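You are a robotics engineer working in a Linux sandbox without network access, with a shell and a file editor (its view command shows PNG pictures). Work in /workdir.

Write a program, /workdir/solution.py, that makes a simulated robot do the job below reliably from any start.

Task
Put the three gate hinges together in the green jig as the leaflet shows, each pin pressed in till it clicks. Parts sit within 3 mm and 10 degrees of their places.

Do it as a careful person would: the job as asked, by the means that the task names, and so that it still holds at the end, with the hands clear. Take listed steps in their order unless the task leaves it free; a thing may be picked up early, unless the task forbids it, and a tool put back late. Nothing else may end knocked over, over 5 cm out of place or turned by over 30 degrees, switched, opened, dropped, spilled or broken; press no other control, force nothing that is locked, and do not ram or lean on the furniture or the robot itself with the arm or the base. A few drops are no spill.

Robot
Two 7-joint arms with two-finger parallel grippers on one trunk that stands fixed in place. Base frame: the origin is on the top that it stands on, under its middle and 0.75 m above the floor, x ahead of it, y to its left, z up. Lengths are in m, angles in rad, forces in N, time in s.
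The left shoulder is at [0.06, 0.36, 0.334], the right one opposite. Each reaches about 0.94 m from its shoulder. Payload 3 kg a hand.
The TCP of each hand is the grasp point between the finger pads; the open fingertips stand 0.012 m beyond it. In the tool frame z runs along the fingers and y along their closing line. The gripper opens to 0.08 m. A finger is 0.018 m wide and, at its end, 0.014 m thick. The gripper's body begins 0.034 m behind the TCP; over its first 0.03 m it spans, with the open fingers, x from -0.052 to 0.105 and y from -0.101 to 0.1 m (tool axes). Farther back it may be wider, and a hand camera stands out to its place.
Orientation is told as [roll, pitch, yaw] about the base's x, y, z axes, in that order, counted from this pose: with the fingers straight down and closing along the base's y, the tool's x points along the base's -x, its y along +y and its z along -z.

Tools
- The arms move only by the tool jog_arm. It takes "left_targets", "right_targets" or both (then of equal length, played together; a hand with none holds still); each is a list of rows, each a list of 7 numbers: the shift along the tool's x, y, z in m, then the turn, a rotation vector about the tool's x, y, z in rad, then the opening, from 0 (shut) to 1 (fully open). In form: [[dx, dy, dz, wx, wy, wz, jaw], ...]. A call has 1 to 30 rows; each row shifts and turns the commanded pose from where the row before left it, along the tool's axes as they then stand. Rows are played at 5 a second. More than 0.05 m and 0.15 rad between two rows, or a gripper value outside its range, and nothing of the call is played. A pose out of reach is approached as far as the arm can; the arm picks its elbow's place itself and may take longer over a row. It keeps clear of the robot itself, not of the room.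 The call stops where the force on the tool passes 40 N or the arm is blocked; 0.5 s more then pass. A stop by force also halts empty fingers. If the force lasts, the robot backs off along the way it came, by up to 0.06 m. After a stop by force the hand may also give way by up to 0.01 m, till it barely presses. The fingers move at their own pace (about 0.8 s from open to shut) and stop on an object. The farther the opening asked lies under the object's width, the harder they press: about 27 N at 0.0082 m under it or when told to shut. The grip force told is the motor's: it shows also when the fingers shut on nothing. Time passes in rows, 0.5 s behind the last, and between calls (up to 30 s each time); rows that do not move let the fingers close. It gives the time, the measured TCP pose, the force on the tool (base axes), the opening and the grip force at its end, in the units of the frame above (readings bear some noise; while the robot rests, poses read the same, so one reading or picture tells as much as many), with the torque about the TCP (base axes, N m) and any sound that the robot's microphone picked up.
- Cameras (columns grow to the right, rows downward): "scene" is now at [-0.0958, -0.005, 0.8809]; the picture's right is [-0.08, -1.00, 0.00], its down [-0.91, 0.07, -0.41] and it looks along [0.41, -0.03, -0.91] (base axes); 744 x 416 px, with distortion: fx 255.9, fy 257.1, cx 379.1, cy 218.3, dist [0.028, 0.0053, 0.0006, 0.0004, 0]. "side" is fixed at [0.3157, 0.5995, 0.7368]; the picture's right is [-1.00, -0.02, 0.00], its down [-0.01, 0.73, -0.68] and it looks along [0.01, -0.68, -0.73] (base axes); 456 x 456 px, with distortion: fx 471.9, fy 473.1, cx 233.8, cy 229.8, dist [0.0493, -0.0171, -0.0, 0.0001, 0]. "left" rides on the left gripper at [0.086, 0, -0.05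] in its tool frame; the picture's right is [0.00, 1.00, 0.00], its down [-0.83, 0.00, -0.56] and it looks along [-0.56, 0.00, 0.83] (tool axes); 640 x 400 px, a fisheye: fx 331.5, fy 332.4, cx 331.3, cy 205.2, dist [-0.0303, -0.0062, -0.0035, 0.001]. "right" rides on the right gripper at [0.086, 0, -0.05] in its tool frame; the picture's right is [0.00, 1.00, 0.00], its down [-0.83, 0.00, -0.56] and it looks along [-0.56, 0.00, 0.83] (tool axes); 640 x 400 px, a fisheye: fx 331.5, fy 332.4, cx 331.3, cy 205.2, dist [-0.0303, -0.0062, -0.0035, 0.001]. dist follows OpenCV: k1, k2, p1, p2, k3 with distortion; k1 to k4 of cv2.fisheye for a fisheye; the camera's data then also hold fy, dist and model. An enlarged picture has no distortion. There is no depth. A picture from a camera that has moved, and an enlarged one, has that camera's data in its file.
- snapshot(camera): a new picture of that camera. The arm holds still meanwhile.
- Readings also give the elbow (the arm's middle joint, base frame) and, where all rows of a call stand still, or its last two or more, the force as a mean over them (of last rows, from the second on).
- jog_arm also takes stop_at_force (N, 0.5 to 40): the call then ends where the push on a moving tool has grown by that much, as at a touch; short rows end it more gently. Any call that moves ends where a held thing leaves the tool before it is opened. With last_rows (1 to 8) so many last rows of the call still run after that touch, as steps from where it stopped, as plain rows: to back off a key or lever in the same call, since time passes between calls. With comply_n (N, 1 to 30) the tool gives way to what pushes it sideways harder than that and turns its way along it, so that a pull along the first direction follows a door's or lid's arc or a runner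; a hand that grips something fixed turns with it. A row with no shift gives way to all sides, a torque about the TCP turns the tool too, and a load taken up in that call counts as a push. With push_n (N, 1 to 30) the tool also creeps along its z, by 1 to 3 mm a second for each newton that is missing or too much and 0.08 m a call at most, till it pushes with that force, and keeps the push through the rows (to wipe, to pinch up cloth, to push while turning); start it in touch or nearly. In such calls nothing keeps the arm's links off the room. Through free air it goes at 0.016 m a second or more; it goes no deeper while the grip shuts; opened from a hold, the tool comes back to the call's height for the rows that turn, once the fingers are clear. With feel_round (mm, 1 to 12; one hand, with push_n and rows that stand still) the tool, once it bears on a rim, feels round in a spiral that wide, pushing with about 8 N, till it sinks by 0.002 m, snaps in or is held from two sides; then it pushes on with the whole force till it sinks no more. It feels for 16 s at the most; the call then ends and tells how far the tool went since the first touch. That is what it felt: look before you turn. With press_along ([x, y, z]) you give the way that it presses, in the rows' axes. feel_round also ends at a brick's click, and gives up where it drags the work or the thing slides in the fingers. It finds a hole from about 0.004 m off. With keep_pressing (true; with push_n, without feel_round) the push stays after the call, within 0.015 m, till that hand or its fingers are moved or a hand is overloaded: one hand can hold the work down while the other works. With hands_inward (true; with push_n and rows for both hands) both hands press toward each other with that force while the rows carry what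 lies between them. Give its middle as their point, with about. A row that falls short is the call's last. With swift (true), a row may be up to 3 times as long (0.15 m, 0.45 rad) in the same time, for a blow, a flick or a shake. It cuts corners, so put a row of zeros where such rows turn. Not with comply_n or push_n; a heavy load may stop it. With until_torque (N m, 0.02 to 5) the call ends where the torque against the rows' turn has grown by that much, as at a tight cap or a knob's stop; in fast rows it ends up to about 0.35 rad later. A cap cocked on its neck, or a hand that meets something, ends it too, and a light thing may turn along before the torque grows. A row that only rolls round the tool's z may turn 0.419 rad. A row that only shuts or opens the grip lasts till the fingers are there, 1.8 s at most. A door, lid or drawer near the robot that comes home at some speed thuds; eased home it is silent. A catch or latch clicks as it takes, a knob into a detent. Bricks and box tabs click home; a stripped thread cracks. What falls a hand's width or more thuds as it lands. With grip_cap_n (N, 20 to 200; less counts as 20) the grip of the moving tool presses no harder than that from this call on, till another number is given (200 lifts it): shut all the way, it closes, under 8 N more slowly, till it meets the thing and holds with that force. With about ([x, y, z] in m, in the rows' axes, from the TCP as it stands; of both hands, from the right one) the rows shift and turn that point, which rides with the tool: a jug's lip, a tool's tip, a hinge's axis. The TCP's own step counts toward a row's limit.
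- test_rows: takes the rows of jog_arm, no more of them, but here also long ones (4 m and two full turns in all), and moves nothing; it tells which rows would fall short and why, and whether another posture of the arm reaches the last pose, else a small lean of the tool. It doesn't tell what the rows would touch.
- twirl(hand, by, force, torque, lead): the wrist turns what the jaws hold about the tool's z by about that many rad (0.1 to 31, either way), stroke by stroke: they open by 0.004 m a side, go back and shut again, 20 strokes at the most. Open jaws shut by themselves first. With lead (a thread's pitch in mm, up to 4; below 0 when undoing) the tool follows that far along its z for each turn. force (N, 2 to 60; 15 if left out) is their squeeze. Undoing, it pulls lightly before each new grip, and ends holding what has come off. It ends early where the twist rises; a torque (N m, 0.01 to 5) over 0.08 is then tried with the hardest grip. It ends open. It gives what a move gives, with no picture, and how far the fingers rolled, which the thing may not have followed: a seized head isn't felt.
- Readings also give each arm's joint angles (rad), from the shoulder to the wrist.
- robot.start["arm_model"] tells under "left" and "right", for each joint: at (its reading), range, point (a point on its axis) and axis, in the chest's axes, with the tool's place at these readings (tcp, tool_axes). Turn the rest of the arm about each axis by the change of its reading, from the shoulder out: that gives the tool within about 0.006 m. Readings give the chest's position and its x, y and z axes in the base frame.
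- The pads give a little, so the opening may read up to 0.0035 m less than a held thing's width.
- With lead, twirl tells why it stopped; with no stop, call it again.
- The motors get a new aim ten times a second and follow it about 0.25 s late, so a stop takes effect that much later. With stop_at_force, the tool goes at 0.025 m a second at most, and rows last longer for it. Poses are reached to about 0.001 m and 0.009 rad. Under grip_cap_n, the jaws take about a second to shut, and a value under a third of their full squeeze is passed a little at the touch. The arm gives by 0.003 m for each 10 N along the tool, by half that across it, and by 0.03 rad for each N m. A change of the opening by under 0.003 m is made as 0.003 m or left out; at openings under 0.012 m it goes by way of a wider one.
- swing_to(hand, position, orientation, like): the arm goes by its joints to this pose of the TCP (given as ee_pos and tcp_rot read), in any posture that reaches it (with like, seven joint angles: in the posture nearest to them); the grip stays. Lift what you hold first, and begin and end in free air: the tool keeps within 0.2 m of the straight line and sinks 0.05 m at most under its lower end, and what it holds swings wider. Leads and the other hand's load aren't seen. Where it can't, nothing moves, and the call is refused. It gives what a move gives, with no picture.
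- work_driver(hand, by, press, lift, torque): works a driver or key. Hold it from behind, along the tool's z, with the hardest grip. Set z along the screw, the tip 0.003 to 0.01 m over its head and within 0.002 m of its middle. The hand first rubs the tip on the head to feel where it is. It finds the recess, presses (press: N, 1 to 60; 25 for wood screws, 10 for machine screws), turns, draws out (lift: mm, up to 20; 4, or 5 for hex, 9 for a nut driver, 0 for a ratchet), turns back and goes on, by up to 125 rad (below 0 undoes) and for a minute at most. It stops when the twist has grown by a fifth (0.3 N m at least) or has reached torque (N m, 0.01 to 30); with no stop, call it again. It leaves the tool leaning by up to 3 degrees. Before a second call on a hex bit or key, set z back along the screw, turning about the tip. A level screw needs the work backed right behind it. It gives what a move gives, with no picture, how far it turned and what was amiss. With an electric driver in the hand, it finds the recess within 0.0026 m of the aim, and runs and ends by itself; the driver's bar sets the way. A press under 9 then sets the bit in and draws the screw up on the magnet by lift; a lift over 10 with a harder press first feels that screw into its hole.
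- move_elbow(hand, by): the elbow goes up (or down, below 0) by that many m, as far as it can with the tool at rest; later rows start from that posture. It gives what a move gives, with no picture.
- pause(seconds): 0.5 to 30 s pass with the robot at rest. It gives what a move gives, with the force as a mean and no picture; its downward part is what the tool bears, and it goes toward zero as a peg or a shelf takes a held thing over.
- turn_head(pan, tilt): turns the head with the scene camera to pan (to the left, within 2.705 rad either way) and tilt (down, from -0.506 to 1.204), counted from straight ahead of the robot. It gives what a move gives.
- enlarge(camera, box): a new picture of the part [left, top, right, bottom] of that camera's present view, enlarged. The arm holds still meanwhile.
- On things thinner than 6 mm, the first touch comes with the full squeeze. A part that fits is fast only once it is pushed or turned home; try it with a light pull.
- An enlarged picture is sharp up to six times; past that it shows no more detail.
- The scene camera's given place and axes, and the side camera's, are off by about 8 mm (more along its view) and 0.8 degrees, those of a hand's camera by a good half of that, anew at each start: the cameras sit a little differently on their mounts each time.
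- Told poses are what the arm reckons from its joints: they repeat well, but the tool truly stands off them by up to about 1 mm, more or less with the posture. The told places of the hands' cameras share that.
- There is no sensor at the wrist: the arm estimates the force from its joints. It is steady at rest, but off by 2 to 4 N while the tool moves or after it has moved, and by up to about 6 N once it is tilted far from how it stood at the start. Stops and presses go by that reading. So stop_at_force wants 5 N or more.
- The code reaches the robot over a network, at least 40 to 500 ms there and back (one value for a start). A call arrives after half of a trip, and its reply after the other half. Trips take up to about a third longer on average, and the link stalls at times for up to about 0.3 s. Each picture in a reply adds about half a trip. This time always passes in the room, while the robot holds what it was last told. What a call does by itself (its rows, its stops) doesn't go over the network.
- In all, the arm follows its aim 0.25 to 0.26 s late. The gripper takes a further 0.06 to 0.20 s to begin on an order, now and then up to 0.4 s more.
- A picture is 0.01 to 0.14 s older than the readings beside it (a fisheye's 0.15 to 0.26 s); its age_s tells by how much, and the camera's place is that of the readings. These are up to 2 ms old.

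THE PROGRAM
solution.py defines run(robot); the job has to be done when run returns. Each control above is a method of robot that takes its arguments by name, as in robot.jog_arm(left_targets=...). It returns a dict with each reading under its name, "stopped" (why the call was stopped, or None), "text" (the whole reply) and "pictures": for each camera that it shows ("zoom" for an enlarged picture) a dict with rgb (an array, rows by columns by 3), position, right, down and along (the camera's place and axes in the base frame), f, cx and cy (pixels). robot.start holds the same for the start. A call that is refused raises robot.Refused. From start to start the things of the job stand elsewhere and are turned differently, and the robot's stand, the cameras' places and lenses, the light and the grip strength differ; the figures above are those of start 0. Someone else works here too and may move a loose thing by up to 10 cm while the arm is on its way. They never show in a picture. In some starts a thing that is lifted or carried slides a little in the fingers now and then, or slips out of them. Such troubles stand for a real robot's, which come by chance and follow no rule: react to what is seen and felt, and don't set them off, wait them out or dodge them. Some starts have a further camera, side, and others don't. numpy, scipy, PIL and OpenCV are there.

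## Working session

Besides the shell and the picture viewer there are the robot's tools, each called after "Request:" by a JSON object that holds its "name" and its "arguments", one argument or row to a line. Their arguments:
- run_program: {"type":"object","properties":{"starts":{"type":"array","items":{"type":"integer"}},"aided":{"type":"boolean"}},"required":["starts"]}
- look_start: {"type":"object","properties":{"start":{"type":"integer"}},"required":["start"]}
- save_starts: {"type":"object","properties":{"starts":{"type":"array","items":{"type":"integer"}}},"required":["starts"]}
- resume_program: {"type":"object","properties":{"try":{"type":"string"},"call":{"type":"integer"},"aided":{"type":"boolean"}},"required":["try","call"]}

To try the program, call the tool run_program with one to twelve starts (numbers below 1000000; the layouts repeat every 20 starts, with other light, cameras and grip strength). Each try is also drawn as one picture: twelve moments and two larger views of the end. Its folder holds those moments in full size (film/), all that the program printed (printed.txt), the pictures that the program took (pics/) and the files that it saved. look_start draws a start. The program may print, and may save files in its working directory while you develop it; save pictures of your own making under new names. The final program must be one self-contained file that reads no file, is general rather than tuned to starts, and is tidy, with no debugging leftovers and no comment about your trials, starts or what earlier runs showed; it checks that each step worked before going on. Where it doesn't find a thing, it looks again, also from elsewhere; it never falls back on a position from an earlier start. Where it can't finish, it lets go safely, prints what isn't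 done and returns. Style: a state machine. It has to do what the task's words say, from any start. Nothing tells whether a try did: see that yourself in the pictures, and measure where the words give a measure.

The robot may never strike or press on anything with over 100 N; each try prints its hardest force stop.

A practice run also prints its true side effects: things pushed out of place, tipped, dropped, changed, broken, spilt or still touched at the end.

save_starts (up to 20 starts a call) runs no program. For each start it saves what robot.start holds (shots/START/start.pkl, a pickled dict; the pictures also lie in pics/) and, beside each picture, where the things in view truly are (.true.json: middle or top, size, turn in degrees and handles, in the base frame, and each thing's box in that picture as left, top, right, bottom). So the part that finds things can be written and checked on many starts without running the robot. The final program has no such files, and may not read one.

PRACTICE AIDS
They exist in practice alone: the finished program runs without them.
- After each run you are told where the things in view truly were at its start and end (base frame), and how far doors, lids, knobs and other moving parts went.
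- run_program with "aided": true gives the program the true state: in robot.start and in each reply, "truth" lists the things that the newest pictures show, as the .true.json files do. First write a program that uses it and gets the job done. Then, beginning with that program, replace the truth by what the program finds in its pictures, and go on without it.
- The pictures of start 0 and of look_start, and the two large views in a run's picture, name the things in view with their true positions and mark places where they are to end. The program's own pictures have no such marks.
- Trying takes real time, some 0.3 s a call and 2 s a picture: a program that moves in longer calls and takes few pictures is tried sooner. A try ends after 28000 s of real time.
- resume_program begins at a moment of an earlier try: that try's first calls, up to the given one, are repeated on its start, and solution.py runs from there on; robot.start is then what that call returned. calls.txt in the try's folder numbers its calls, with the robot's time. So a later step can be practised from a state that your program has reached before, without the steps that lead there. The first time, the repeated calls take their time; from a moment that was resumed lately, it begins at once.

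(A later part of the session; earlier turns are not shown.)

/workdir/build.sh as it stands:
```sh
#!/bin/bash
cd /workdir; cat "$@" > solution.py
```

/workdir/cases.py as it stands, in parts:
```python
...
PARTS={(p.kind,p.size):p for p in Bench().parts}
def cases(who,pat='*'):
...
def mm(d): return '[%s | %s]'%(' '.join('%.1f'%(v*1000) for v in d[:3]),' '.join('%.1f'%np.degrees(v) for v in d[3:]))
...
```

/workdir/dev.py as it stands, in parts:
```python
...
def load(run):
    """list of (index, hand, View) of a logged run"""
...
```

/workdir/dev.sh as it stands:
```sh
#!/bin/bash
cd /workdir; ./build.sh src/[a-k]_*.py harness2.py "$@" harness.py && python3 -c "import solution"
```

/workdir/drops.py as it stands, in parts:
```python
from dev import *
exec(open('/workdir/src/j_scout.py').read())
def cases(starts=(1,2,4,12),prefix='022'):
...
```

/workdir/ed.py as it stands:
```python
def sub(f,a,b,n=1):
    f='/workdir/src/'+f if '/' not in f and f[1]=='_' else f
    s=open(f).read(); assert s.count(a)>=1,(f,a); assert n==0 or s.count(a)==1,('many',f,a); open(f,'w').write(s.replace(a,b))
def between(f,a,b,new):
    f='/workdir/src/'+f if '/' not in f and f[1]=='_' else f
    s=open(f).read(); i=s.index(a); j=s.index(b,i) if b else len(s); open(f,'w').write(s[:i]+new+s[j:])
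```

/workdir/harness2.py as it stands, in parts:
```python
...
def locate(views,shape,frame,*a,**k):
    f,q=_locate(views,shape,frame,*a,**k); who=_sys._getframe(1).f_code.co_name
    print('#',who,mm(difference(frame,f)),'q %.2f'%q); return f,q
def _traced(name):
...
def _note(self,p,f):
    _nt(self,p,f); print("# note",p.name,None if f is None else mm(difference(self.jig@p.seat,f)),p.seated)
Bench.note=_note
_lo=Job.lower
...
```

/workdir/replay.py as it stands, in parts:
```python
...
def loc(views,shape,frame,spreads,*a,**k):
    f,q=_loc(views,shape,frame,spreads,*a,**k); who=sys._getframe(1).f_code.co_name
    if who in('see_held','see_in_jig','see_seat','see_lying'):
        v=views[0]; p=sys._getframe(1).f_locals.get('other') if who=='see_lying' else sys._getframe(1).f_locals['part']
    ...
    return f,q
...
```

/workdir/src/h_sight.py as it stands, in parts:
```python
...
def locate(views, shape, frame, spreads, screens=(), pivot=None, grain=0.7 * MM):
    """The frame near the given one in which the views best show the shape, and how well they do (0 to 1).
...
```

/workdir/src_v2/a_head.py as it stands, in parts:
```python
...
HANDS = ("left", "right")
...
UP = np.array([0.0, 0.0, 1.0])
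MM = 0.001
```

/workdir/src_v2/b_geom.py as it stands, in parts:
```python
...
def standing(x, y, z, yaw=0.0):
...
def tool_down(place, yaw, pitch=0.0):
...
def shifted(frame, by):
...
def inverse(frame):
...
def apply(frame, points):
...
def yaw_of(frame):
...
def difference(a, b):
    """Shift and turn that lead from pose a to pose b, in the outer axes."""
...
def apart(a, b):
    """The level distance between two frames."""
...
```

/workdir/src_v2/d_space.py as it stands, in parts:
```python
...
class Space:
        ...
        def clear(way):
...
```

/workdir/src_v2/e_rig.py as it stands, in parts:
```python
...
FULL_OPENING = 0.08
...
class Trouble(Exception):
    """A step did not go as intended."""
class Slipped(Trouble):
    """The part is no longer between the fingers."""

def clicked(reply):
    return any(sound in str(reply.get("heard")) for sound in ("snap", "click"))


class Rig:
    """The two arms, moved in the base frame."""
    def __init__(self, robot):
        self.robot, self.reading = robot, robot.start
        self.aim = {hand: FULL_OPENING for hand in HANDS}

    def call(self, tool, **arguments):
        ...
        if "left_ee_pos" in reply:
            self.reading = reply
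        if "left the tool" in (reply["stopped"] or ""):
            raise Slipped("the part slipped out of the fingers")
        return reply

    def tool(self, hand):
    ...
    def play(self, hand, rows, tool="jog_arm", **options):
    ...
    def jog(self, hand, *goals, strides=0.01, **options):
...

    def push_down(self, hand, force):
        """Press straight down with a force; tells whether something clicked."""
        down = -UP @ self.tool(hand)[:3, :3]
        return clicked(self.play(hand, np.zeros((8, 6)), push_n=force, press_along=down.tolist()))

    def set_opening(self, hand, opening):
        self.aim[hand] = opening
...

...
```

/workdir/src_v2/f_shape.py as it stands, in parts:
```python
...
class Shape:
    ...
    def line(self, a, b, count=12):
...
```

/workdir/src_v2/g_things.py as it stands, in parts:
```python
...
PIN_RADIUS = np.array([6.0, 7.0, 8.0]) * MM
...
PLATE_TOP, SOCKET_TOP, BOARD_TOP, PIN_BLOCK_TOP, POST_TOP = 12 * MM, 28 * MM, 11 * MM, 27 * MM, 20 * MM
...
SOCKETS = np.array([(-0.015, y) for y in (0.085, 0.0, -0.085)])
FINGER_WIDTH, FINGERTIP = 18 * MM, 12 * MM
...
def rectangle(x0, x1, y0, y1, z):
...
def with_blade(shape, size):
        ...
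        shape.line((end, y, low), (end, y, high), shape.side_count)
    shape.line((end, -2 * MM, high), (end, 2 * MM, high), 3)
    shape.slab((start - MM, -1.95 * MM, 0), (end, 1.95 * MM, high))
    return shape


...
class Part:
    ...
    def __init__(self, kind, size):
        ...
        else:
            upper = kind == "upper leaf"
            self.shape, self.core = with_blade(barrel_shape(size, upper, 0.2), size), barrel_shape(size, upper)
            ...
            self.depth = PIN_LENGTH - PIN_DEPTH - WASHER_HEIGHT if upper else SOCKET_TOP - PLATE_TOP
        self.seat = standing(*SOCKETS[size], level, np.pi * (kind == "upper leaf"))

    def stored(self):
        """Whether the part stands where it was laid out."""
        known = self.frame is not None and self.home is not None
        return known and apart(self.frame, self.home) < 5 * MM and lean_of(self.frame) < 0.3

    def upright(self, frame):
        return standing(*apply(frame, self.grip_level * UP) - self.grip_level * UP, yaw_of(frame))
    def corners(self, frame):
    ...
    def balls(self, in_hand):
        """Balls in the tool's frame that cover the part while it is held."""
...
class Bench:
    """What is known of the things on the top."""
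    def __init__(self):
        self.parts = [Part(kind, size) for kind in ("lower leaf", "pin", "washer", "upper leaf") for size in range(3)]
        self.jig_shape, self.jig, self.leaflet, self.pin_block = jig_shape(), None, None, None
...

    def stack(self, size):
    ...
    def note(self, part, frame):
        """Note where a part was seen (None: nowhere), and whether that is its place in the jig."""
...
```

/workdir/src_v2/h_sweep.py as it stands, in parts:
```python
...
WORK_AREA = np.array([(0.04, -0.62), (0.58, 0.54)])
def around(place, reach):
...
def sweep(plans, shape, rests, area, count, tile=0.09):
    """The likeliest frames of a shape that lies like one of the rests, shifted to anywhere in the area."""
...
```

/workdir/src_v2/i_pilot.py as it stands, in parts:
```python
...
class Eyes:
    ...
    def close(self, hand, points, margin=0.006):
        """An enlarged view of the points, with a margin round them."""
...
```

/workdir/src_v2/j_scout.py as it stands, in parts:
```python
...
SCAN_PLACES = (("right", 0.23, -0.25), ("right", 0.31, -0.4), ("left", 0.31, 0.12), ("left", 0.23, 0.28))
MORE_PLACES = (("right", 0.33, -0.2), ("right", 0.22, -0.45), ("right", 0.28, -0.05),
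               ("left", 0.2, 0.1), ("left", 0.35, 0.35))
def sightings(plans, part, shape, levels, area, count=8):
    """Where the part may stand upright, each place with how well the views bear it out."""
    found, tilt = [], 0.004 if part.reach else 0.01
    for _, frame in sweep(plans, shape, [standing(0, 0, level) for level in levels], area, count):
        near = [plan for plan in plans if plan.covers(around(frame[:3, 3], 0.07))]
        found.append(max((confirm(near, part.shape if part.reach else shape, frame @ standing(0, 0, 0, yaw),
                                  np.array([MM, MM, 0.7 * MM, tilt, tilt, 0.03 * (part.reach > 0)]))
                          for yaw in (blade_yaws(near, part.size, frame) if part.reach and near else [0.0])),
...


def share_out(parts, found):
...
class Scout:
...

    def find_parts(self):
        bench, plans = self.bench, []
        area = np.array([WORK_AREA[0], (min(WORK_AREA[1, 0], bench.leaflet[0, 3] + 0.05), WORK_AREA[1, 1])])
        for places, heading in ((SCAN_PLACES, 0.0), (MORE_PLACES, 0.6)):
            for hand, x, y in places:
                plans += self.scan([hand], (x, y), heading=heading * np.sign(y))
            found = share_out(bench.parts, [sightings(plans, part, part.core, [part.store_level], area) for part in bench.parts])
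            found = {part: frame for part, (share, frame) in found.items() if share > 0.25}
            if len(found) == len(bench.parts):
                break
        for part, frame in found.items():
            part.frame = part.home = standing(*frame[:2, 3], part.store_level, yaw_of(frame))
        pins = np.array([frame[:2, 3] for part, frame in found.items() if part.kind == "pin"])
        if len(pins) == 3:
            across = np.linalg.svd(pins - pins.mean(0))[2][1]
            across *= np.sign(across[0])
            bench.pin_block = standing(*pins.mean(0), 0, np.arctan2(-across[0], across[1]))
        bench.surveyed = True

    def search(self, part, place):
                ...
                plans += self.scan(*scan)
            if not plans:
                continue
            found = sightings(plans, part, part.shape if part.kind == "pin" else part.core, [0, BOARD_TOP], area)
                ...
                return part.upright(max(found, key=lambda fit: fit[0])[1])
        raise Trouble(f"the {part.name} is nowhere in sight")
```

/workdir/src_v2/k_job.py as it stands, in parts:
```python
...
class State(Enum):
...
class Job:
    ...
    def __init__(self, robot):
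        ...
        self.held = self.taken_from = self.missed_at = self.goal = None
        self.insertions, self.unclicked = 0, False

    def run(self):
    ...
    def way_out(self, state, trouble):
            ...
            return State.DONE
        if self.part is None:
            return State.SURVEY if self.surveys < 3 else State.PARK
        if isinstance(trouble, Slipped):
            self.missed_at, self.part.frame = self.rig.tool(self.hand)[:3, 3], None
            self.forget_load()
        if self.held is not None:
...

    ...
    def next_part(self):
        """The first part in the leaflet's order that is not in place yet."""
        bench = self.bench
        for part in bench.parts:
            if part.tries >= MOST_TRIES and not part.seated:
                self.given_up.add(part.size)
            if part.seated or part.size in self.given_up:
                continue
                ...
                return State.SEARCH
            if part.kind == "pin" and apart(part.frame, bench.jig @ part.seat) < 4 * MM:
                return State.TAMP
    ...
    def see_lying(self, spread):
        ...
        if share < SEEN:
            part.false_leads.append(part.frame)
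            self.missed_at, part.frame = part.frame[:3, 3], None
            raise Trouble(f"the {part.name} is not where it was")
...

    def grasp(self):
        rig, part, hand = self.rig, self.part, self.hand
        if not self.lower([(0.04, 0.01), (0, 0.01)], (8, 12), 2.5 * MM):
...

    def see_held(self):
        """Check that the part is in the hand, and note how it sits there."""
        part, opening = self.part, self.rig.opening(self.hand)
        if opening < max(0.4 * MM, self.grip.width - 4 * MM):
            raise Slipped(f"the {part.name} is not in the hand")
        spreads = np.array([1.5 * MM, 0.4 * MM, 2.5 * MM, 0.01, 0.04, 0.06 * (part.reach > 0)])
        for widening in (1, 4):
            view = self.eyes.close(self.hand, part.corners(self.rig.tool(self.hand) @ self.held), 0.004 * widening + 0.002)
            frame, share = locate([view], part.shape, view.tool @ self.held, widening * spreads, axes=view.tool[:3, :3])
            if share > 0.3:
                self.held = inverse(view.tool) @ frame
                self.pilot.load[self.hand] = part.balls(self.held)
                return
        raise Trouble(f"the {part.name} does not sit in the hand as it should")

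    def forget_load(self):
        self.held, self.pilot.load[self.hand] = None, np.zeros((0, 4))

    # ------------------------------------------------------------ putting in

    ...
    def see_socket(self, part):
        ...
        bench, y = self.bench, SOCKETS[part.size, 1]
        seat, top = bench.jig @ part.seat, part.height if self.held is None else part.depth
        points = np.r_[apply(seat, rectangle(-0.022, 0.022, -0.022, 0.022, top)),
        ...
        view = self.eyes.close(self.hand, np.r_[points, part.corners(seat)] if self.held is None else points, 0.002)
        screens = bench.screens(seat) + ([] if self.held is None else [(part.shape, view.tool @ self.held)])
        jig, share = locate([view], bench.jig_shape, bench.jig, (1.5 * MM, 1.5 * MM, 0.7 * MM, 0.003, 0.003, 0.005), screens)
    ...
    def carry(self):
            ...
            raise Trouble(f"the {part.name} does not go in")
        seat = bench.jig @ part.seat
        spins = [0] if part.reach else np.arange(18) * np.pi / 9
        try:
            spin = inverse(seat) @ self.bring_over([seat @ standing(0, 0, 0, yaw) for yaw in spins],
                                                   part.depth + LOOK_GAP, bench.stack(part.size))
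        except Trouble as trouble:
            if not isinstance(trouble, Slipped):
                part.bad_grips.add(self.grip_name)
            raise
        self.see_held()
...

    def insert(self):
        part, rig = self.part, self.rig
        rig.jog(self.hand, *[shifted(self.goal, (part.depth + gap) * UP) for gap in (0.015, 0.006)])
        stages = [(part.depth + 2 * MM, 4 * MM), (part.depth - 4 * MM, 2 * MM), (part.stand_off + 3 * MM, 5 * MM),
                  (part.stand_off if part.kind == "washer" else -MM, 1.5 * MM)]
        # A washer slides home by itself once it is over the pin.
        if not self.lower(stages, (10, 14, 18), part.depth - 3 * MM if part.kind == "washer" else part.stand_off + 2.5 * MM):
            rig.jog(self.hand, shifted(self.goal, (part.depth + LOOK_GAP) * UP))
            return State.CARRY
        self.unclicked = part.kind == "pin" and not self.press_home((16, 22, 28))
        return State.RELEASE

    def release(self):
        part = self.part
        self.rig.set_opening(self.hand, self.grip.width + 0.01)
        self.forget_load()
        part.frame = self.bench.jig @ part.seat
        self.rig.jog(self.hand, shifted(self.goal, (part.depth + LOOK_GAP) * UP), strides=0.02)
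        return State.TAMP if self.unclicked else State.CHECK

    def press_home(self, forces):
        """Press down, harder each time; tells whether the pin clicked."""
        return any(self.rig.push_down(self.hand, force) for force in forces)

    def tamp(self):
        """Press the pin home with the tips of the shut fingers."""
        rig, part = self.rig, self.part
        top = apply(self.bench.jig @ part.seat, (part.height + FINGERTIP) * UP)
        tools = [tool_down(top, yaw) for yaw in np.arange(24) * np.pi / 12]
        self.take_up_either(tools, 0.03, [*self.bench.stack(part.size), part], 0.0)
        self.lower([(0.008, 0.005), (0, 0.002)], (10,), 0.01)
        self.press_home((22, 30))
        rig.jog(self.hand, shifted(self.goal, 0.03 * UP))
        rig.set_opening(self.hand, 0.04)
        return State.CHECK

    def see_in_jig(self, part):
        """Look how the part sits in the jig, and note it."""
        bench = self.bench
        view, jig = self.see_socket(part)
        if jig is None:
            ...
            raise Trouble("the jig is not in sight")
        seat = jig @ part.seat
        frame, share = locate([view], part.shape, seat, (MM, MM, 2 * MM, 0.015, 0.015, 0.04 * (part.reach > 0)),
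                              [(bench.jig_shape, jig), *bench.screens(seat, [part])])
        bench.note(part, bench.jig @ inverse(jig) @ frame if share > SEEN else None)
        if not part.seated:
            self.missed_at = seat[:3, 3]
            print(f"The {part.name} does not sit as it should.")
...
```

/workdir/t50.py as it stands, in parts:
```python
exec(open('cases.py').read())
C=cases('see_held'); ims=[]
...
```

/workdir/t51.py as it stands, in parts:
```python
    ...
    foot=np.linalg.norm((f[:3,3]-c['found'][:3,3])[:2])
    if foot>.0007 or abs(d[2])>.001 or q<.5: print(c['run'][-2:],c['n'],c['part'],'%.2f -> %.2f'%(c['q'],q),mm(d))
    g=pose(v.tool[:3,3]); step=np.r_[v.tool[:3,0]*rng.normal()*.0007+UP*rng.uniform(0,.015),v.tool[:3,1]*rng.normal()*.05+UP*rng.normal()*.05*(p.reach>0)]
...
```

View /workdir/pics/z.png

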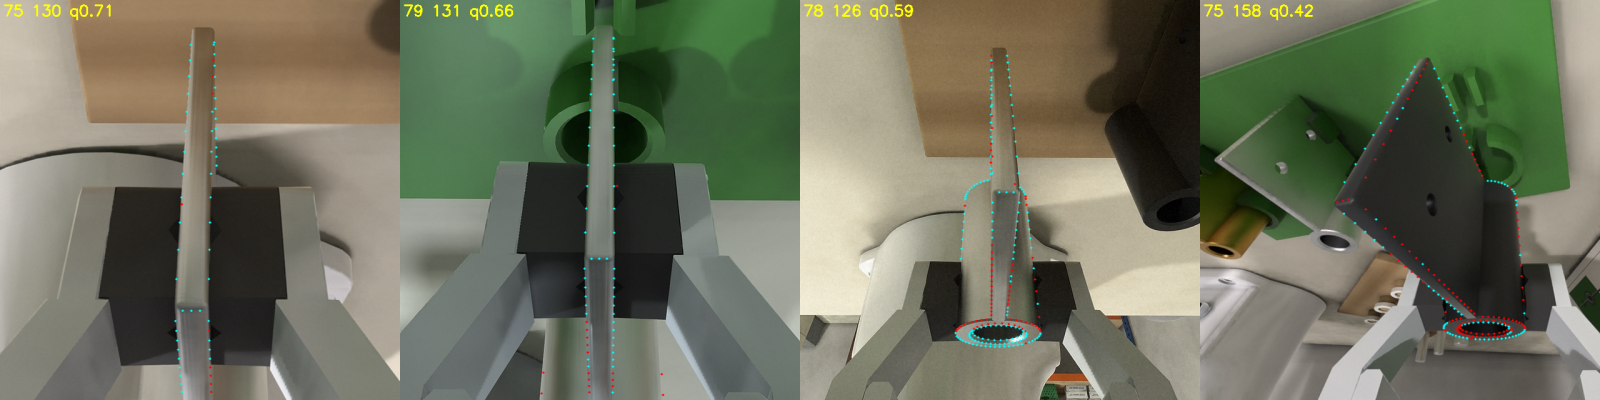

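```bash
cd /workdir && python3 - <<'E'
from ed import *
sub('g_things.py','''    shape.line((end, -2 * MM, high), (end, 2 * MM, high), 3)
''','''    for z in (low, high):
        shape.line((end, -2 * MM, z), (end, 2 * MM, z), 4)
''')
E
cat > t52.py <<'E'
exec(open('cases.py').read())
import sys
C=cases('see_in_jig'); B=Bench(); KINDS=("lower leaf", "pin", "washer", "upper leaf")
def fit(view,part,jig,stack):
    seat=jig@part.seat; screens=[(B.jig_shape,jig)]+[(o.shape,jig@o.seat) for o in stack]
    fits=[locate([view],part.shape,shifted(seat,lift*UP),(MM,MM,1.5*MM,0.02,0.02,0.04*(part.reach>0)),screens) for lift in np.arange(0,part.depth+MM,4*MM)]
    fits=[(q-3*max(0,f[2,3]-seat[2,3]),f,q) for f,q in fits if f[2,3]>seat[2,3]-2*MM]
    _,f,q=max(fits,key=lambda x:x[0],default=(0,seat,0)); return difference(seat,f),q
k=int(sys.argv[1]); t=time.time(); Q={}
for c in C[k::2]:
    v,p=c['view'],c['p']; i=KINDS.index(p.kind)
    d,q=fit(v,p,c['jig'],[PARTS[a,p.size] for a in KINDS[:i]]); Q.setdefault(p.kind,[]).append(q)
    if q<.5 or np.abs(d[:3]).max()>.0013: print(c['run'][-2:],c['n'],c['part'],'%.2f -> %.2f'%(c['q'],q),mm(d))
    if i<3:
        d,q=fit(v,PARTS[KINDS[i+1],p.size],c['jig'],[PARTS[a,p.size] for a in KINDS[:i+1]]); Q.setdefault('no '+KINDS[i+1],[]).append(q)
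        if q>.3: print('   absent',c['run'][-2:],c['n'],KINDS[i+1],'%.2f'%q,mm(d))
print(time.time()-t)
for a,b in Q.items(): print(a,np.percentile(b,[0,10,50,90,100]).round(2))
E
(OMP_NUM_THREADS=1 python3 t52.py 0 > o1.txt & OMP_NUM_THREADS=1 python3 t52.py 1 > o2.txt; wait); cat o1.txt o2.txt
```

```text
   absent 63 140 pin 0.48 [0.3 -0.1 20.1 | 0.0 -0.0 0.0]
   absent 63 188 pin 0.50 [0.1 -0.0 20.1 | 0.0 0.0 0.0]
63 291 ('washer', 0) 0.65 -> 0.35 [0.4 0.3 -0.7 | 0.1 0.1 -0.0]
   absent 63 331 upper leaf 0.40 [0.2 -0.2 0.1 | 0.0 0.0 0.0]
   absent 63 373 upper leaf 0.42 [0.2 -0.3 -0.6 | 0.1 0.1 -0.1]
   absent 66 145 pin 0.56 [0.1 -0.1 20.5 | 0.1 0.0 -0.0]
   absent 69 116 pin 0.52 [0.2 -0.1 19.9 | 0.0 -0.1 0.0]
   absent 69 161 pin 0.53 [0.1 -0.1 19.9 | -0.0 0.0 -0.0]
   absent 69 209 washer 0.38 [-0.4 0.3 -0.5 | -0.0 -0.1 0.0]
69 262 ('washer', 0) 0.82 -> 0.82 [0.2 -1.4 0.3 | 0.2 0.1 -0.0]
   absent 69 262 upper leaf 0.30 [0.1 -0.2 4.0 | 0.0 0.0 0.0]
   absent 69 306 upper leaf 0.48 [-0.0 0.1 -0.0 | -0.0 -0.0 -0.0]
   absent 74 138 pin 0.50 [0.1 -0.1 19.9 | -0.0 0.0 0.0]
   absent 74 280 upper leaf 0.43 [0.2 -0.0 -0.3 | -0.1 0.1 -0.1]
   absent 75 116 pin 0.37 [-0.3 0.1 19.7 | -0.0 0.0 0.0]
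   absent 75 164 pin 0.54 [0.1 0.1 20.0 | 0.0 0.0 -0.0]
   absent 75 214 washer 0.36 [0.1 0.0 -0.1 | -0.0 0.0 0.0]
   absent 75 266 upper leaf 0.46 [0.1 0.2 11.9 | 0.0 -0.0 0.1]
   absent 75 310 upper leaf 0.43 [0.2 0.1 -0.2 | -0.0 0.0 0.0]
   absent 77 139 pin 0.50 [-0.1 0.3 20.2 | -0.0 -0.0 -0.0]
   absent 77 186 washer 0.41 [0.0 0.7 -0.7 | -0.1 0.0 -0.0]
   absent 77 232 washer 0.36 [0.5 0.4 -0.8 | -0.2 0.0 0.0]
   absent 77 277 upper leaf 0.62 [0.1 0.0 -0.1 | -0.0 0.0 -0.1]
   absent 78 115 pin 0.57 [0.1 -0.2 19.8 | -0.0 -0.0 0.0]
   absent 78 161 pin 0.59 [0.2 -0.1 20.0 | -0.0 0.0 0.0]
   absent 78 207 washer 0.41 [0.0 0.6 -0.5 | -0.0 -0.0 -0.0]
   absent 78 294 upper leaf 0.34 [0.0 -0.3 -0.5 | 0.1 -0.0 0.1]
   absent 79 137 pin 0.47 [-0.2 0.3 20.6 | -0.0 -0.1 -0.0]
   absent 79 192 washer 0.41 [-0.1 0.5 -0.6 | -0.0 -0.0 0.0]
   absent 79 298 upper leaf 0.47 [0.2 -0.0 0.0 | -0.0 0.1 -0.0]
68.44861316680908
lower leaf [0.58 0.6  0.7  0.77 0.78]
no pin [0.37 0.47 0.51 0.57 0.59]
pin [0.74 0.75 0.8  0.83 0.85]
no washer [0.25 0.26 0.36 0.41 0.41]
washer [0.35 0.72 0.8  0.83 0.83]
no upper leaf [0.21 0.24 0.42 0.48 0.62]
upper leaf [0.53 0.58 0.66 0.71 0.74]
   absent 63 166 pin 0.43 [0.0 -0.1 20.1 | 0.0 0.0 0.0]
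   absent 63 214 washer 0.33 [0.2 0.3 -0.3 | -0.1 0.1 0.0]
63 311 ('washer', 0) 0.63 -> 0.33 [0.3 0.2 -0.4 | -0.1 -0.0 0.0]
   absent 63 352 upper leaf 0.40 [0.5 0.2 -0.9 | -0.0 0.1 0.0]
   absent 66 119 pin 0.52 [0.2 0.0 20.1 | 0.0 0.1 0.0]
   absent 66 176 pin 0.49 [0.1 -0.3 20.2 | 0.1 -0.0 0.0]
   absent 69 139 pin 0.49 [0.2 0.2 20.4 | -0.1 0.0 -0.0]
   absent 69 185 washer 0.37 [-0.3 -0.2 -0.2 | -0.1 -0.1 0.0]
   absent 69 234 washer 0.32 [0.2 -0.2 0.3 | 0.0 0.1 -0.0]
   absent 69 284 upper leaf 0.41 [0.2 -0.4 0.0 | 0.0 0.0 0.0]
   absent 74 115 pin 0.59 [0.2 -0.1 20.3 | 0.0 0.1 -0.0]
   absent 74 159 pin 0.57 [-0.1 0.3 20.3 | -0.0 0.0 0.0]
   absent 74 207 washer 0.35 [0.6 -0.1 -0.7 | -0.0 0.0 0.0]
   absent 74 259 upper leaf 0.39 [0.2 -0.1 -0.5 | 0.1 0.1 0.0]
   absent 74 302 upper leaf 0.32 [-0.3 0.2 20.5 | 0.1 -0.1 0.8]
   absent 75 142 pin 0.51 [0.4 0.0 20.5 | 0.1 0.0 -0.0]
   absent 75 287 upper leaf 0.39 [0.5 -0.1 -0.6 | -0.0 0.2 0.0]
   absent 77 116 pin 0.51 [-0.0 0.3 20.0 | -0.0 -0.0 -0.0]
   absent 77 162 pin 0.56 [0.1 0.2 19.9 | 0.0 -0.0 0.0]
   absent 77 209 washer 0.40 [-0.1 0.5 -0.6 | -0.1 -0.0 -0.0]
   absent 77 255 upper leaf 0.34 [0.2 0.2 -0.0 | 0.0 -0.1 0.1]
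   absent 77 298 upper leaf 0.32 [-0.0 0.3 0.0 | 0.0 -0.0 0.0]
   absent 78 137 pin 0.63 [0.0 0.2 20.7 | -0.1 0.0 0.0]
   absent 78 272 upper leaf 0.32 [0.3 -0.0 -0.5 | 0.0 0.0 -0.0]
78 395 ('upper leaf', 1) 0.63 -> 0.67 [1.6 -0.1 0.1 | -0.6 -0.1 1.4]
   absent 79 113 pin 0.49 [0.1 0.1 19.9 | -0.0 0.0 -0.0]
   absent 79 166 pin 0.55 [-0.2 0.1 20.5 | -0.0 -0.1 0.0]
   absent 79 321 upper leaf 0.44 [-0.2 0.4 0.4 | -0.1 -0.0 0.0]
73.81124377250671
lower leaf [0.61 0.66 0.72 0.75 0.78]
no pin [0.43 0.49 0.51 0.59 0.63]
pin [0.69 0.72 0.77 0.83 0.88]
no washer [0.27 0.28 0.3  0.37 0.4 ]
washer [0.33 0.52 0.74 0.8  0.82]
no upper leaf [0.23 0.28 0.34 0.41 0.44]
upper leaf [0.53 0.58 0.64 0.71 0.74]
```

```bash
cd /workdir && python3 - <<'E'
from ed import *
sub('e_rig.py','''def clicked(reply):
    return any(sound in str(reply.get("heard")) for sound in ("snap", "click"))


''','')
sub('e_rig.py','''        self.aim = {hand: FULL_OPENING for hand in HANDS}
''','''        self.aim, self.clicked = {hand: FULL_OPENING for hand in HANDS}, False
''')
sub('e_rig.py','''            self.reading = reply
''','''            self.reading = reply
        self.clicked |= any(sound in str(reply.get("heard")) for sound in ("snap", "click"))
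''')
between('e_rig.py','    def push_down','    def set_opening','''    def push_down(self, hand, force):
        down = -UP @ self.tool(hand)[:3, :3]
        self.play(hand, np.zeros((8, 6)), push_n=force, press_along=down.tolist())

''')
between('k_job.py','    def see_held','    def forget_load','''    def see_held(self):
        """Check that the part is in the hand, and note how it sits there: it may have slid down."""
        part, hand = self.part, self.hand
        if self.rig.opening(hand) < max(0.4 * MM, self.grip.width - 4 * MM):
            raise Slipped(f"the {part.name} is not in the hand")
        spreads, sags = (1.2 * MM, MM, 1.5 * MM, 0.015, 0.05, 0.06 * (part.reach > 0)), np.arange(5) * 4 * MM
        for _ in range(3):
            view = self.eyes.close(hand, part.corners(self.rig.tool(hand) @ self.held))
            before = view.tool @ self.held
            fits = [locate([view], part.shape, shifted(before, -sag * UP), spreads, pivot=view.tool) for sag in sags]
            frame, share = fits[np.argmax([share for _, share in fits] - 6 * sags)]
            self.held = inverse(view.tool) @ frame
            if np.abs(part.corners(frame) - part.corners(before)).max() < 2 * MM:
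                break
        self.pilot.load[hand] = part.balls(self.held)
        if share < 0.3:
            raise Trouble(f"the {part.name} does not sit in the hand as it should")

''')
sub('k_job.py','''    def grasp(self):
''','''    def rise(self, height):
        """Go straight up, till the hand is that high above the goal."""
        self.rig.jog(self.hand, shifted(self.rig.tool(self.hand), (height - self.height_left()) * UP), strides=0.015)

    def grasp(self):
''')
between('k_job.py','    def insert','    def see_in_jig','''    def insert(self):
        part, rig = self.part, self.rig
        rig.clicked = False
        rig.jog(self.hand, *[shifted(self.goal, (part.depth + gap) * UP) for gap in (0.015, 0.006)])
        stages = [(part.depth + 2 * MM, 4 * MM), (part.depth - 4 * MM, 2 * MM), (part.stand_off + 3 * MM, 5 * MM),
                  (part.stand_off if part.kind == "washer" else -MM, 1.5 * MM)]
        # A washer is safe to let go once it is over the pin.
        enough = part.depth - 3 * MM if part.kind == "washer" else part.stand_off + 2.5 * MM
        if not self.lower(stages, (10, 14, 18), enough) and not rig.clicked:
            # A part that has slid in the fingers is deeper in than the hand's place tells.
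            seat = self.goal @ self.held
            self.see_held()
            self.goal = seat @ inverse(self.held)
            if self.height_left() > enough:
                self.rise(part.depth + LOOK_GAP)
                return State.CARRY
        self.press_home((16, 22, 28))
        return State.RELEASE

    def press_home(self, forces):
        """Press a pin down, harder each time, till it clicks."""
        for force in forces:
            if self.part.kind == "pin" and not self.rig.clicked:
                self.rig.push_down(self.hand, force)

    def release(self):
        part = self.part
        self.rig.set_opening(self.hand, self.grip.width + 0.01)
        self.forget_load()
        part.frame = self.bench.jig @ part.seat
        self.rise(part.depth + LOOK_GAP)
        return State.TAMP if part.kind == "pin" and not self.rig.clicked else State.CHECK

    def tamp(self):
        """Push a pin home with the tips of the shut fingers, or a washer with the tips astride its pin."""
        part, bench, jig = self.part, self.bench, self.bench.jig
        top = apply(jig @ part.seat, (part.height + FINGERTIP) * UP)
        opening = 0.0 if part.kind == "pin" else 2 * PIN_RADIUS[part.size] + 4 * MM
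        self.take_up_either([tool_down(top, yaw) for yaw in np.arange(24) * np.pi / 12],
                            part.depth + LOOK_GAP, [*bench.stack(part.size), part], opening)
        _, seen = self.see_socket(part)
        if seen is not None and apart(seen, jig) < 5 * MM:
            self.goal, self.rig.clicked = seen @ inverse(jig) @ self.goal, False
            self.lower([(part.depth + 0.004, 0.006), (0, 0.003)], (10, 14), part.stand_off + 2.5 * MM)
            self.press_home((22, 30))
            self.rise(part.depth + LOOK_GAP)
        self.rig.set_opening(self.hand, 0.04)
        return State.CHECK

''')
between('k_job.py','''        seat = jig @ part.seat
        frame, share = locate([view], part.shape, seat, (MM''','''        if not part.seated:
            self.missed_at''','''        seat, spreads = jig @ part.seat, (MM, MM, 1.5 * MM, 0.02, 0.02, 0.04 * (part.reach > 0))
        screens = [(bench.jig_shape, jig), *bench.screens(seat, [part])]
        fits = [locate([view], part.shape, shifted(seat, lift * UP), spreads, screens) for lift in part.hang_heights()]
        fits = [(frame, share - 3 * abs(frame[2, 3] - seat[2, 3])) for frame, share in fits
                if share > part.convincing and frame[2, 3] > seat[2, 3] - 2 * MM]
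        bench.note(part, bench.jig @ inverse(jig) @ max(fits, key=lambda fit: fit[1])[0] if fits else None)
''')
between('k_job.py','        seat, top = bench.jig @ part.seat, part.height if','        screens = bench.screens(seat) + ([]','''        seat = bench.jig @ part.seat
        points = [apply(seat, rectangle(-0.022, 0.022, -0.022, 0.022, part.depth)),
                  apply(bench.jig, rectangle(-0.035, 0.04, y - 0.022, y + 0.022, 0.015))]
        if self.held is None:
            points += [part.corners(shifted(seat, lift * UP)) for lift in (0, part.hang_heights()[-1])]
        view = self.eyes.close(self.hand, np.concatenate(points), 0.002)
''')
sub('k_job.py','''        self.insertions, self.unclicked = 0, False
''','''        self.insertions = 0
''')
sub('k_job.py','''        bench = self.bench
        for part in bench.parts:
            if part.tries''','''        bench = self.bench
        if not bench.surveyed:
            return State.FIND_PARTS
        for part in bench.parts:
            if part.tries''')
sub('k_job.py','''            if part.kind == "pin" and apart(part.frame''','''            if not part.reach and apart(part.frame''')
sub('k_job.py','''            part.false_leads.append(part.frame)
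''','''            # Where a part has left its board untouched, others may have been moved with it.
            self.bench.surveyed = not part.stored()
            part.false_leads.append(part.frame)
''')
sub('k_job.py','''        if self.part is None:
            return State.SURVEY if self.surveys < 3 else State.PARK
''','''        if self.part is None:
            return State.SURVEY if self.surveys < 3 else State.PARK
        if state is State.FIND_PARTS:
            self.bench.surveyed = True
''')
sub('g_things.py','''        self.seat = standing(*SOCKETS[size], level, np.pi * (kind == "upper leaf"))
''','''        self.seat = standing(*SOCKETS[size], level, np.pi * (kind == "upper leaf"))
        # A round part shares edges with the part below its seat, so more of it has to be seen there.
        self.convincing = 0.42 if self.reach else 0.52

    def hang_heights(self):
        """How far above its seat the part may have got stuck."""
        return np.arange(0, self.depth if self.kind == "washer" else 13 * MM, 4 * MM)
''')
between('j_scout.py','    def find_parts','        pins = np.array','''    def find_parts(self):
        """Find the parts that are still on their boards."""
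        bench, plans = self.bench, []
        parts = [part for part in bench.parts if not part.seated]
        area = np.array([WORK_AREA[0], (min(WORK_AREA[1, 0], bench.leaflet[0, 3] + 0.05), WORK_AREA[1, 1])])
        for places, heading in ((SCAN_PLACES, 0.0), (MORE_PLACES, 0.6)):
            for hand, x, y in places:
                plans += self.scan([hand], (x, y), heading=heading * np.sign(y))
            found = share_out(parts, [sightings(plans, part, part.core, [part.store_level], area) for part in parts])
            found = {part: standing(*frame[:2, 3], part.store_level, yaw_of(frame))
                     for part, (share, frame) in found.items() if share > 0.25}
            if len(found) == len(parts):
                break
        moves = [frame[:3, 3] - part.home[:3, 3] for part, frame in found.items() if not part.reach and part.home is not None]
        if moves and bench.pin_block is not None:
            bench.pin_block = shifted(bench.pin_block, np.median(moves, 0))
        for part in parts:
            part.frame, part.home = found.get(part), found.get(part, part.home)
''')
sub('j_scout.py','''    found, tilt = [], 0.004 if part.reach else 0.01
    for _, frame in sweep(plans, shape, [standing(0, 0, level) for level in levels], area, count):
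''','''    found, tilt = [], 0.004 if part.reach else 0.01
    for _, frame in sweep(plans, shape, [standing(0, 0, level) for level in levels], area, count) if plans else []:
        if any(apart(frame, lead) < 4 * MM for lead in part.false_leads):
            continue
''')
between('j_scout.py','            if not plans:\n                continue','        raise Trouble(f"the {part.name} is nowhere','''            seat = bench.jig @ part.seat
            found = sightings(plans, part, part.core, [part.store_level], area, 4)
            found += sightings(plans, part, part.core if part.reach else part.shape, [0, BOARD_TOP, PIN_BLOCK_TOP], area)
            found += sightings(plans, part, part.core, seat[2, 3] + part.hang_heights(), around(seat[:3, 3], 0.003), 1)
            found = [(share, frame) for share, frame in found
                     if share > 0.3 and all(apart(frame, other) > 0.012 for other in taken)]
            if found:
                return part.upright(max(found, key=lambda fit: fit[0])[1])
''')
E
./dev.sh; cat drops.py t46.py
```

```text
from dev import *
exec(open('/workdir/src/j_scout.py').read())
def cases(starts=(1,2,4,12),prefix='022'):
    for s in starts:
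        run=f'{prefix}_start{s}'; V,t,L=loadcal(run); txt=open(f'runs/{run}/printed.txt').read()
        drops=re.findall(r'# DROP (\w+ [a-z ]+) (still|moving) \[([^\]]*)\] call (\d+)',txt); ends=re.findall(r'# END (\d+)',txt)
        for (name,mode,place,c0),c1 in zip(drops,ends):
            size,kind=name.split(' ',1); now={}
            for n,k,r in L[int(c0)+1:int(c1)+2]:
                for y in r.get('truth',[]): now[y['name']]=y
            yield s,Part(kind,SIZES.index(size)),np.array(place.split(),float),[v for v in V if int(c0)<v.i<=int(c1)],now,t
def centre(part,frame): return apply(frame,((part.reach-part.radius)/2 if part.reach else 0,0,part.height/2))
def tname(p): return SIZES[p.size]+' '+TNAME[p.kind]
from drops import *
import sys
def lying(self,level,yaw,side=1):
    dip=np.arcsin((self.radius-2*MM)/self.reach) if self.reach else 0.
    return pose((0,0,level+self.radius),about_z(yaw)@turn((0,dip,0))@turn((side*np.pi/2,0,0)))@pose((0,0,-self.height/2))
ims=[]
for s,p0,place,views,now,t in cases(tuple(map(int,sys.argv[1:]))):
    todo=[]
    for p in Bench().parts:
        x=now.get(tname(p))
        if x and 45<x['tilt']<135 and p.kind!='washer' and np.linalg.norm(np.array(x['centre'][:2])-place[:2])<.13: todo.append((p,x))
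    if not todo: continue
    coarse=[Plan(v,1.5*MM) for v in views]
    for p,x in todo:
        key=(s,p.name,tuple(x['centre']))
        if key in globals().setdefault('done',set()): continue
        done.add(key); t0=time.time(); p.shape=with_blade(barrel_shape(p.size,p.kind=="upper leaf",.2,True),p.size) if p.reach else pin_shape(p.size,side_on=True)
        rests=[lying(p,l,y,sd) for l in (0,BOARD_TOP) for sd in ((1,-1) if p.kind=='upper leaf' else (1,)) for y in np.radians(np.arange(0,360 if p.reach else 180,6))]
        found=sweep(coarse,p.shape,rests,around(place,.14),8); t1=time.time(); res=[]
        for m,f in found:
            near=[pl.view for pl in coarse if pl.shows(p.corners(f)).mean()>.3]
            g,q=locate(near,p.shape,f,(2*MM,2*MM,3*MM,.08,.08,.08),grain=MM) if near else (f,0)
            res.append((q,m,np.linalg.norm(centre(p,g)-x['centre'])*1e3,g,near))
        print(s,p.name,'tilt',x['tilt'],'%.0f+%.0fs'%(t1-t0,time.time()-t1),' '.join('%.2f/%.2f:%.0f'%r[:3] for r in res),flush=True)
        q,m,e,g,near=max(res,key=lambda r:r[0]); v=max(near,key=lambda v:len(Trace(v,p.shape,g,()).points)); ims.append(draw(v,[(p.shape,g)]))
pickle.dump(ims,open('ims%s.pkl'%sys.argv[1],'wb'))
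```

```bash
cd /workdir && python3 - <<'E'
from ed import *
sub('harness2.py','''    print('#',who,mm(difference(frame,f)),'q %.2f'%q); return f,q''','''    if who!='<listcomp>': print('#',who,mm(difference(frame,f)),'q %.2f'%q)
    else: _Q.append(q)
    return f,q
_Q=[]
_sh=Job.see_held
def _see_held(self):
    b=self.held; _Q.clear()
    try: _sh(self)
    finally: print('# see_held',mm(difference(b,self.held)),'q %.2f'%max(_Q+[0]),len(_Q))
Job.see_held=_see_held''')
sub('harness2.py','''p.seated)
''','''p.seated,np.round(_Q[-len(p.hang_heights()):],2))
''')
E
cat > ends.py <<'E'
"""judge pasted-free: summary per run from printed.txt"""
import sys,re,glob
for d in sys.argv[1:]:
    t=open(d+'/printed.txt').read(); out=[]
    part=''
    for l in t.split('\n'):
        if l.startswith('====='): part=' '.join(l.split('[')[0].split()[1:]).replace(' leaf','')
        m=re.match(r'# see_held \[([^\]]*)\] q ([\d.]+)',l)
        if m:
            v=[float(x) for x in m.group(1).replace('|',' ').split()]
            if max(map(abs,v[:3]))>2.2 or max(map(abs,v[3:]))>3 or float(m.group(2))<.4: out.append(f'{part} held[{m.group(1)}] q{m.group(2)}')
        elif re.match(r'[a-z_]+: |The |Not in|All three|Traceback|\w+Error',l): out.append(l[:110])
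        elif re.match(r'-- (tamp|search|set_down|let_go|slide)',l) or l.startswith('!!'): out.append(l[3:])
        elif l.startswith('# miss') and 'False' in l: out.append(part+l[1:])
        elif 'passed its limit' in l: out.append(part+' '+re.search(r'at \d+ N',l).group(0))
    n=t.count('-- find_parts')
    print(d[5:],f'find x{n}' if n>1 else '','; '.join(out)[:int(__import__('os').environ.get('W',900))])
E
./dev.sh
```

```text
(no output)
```

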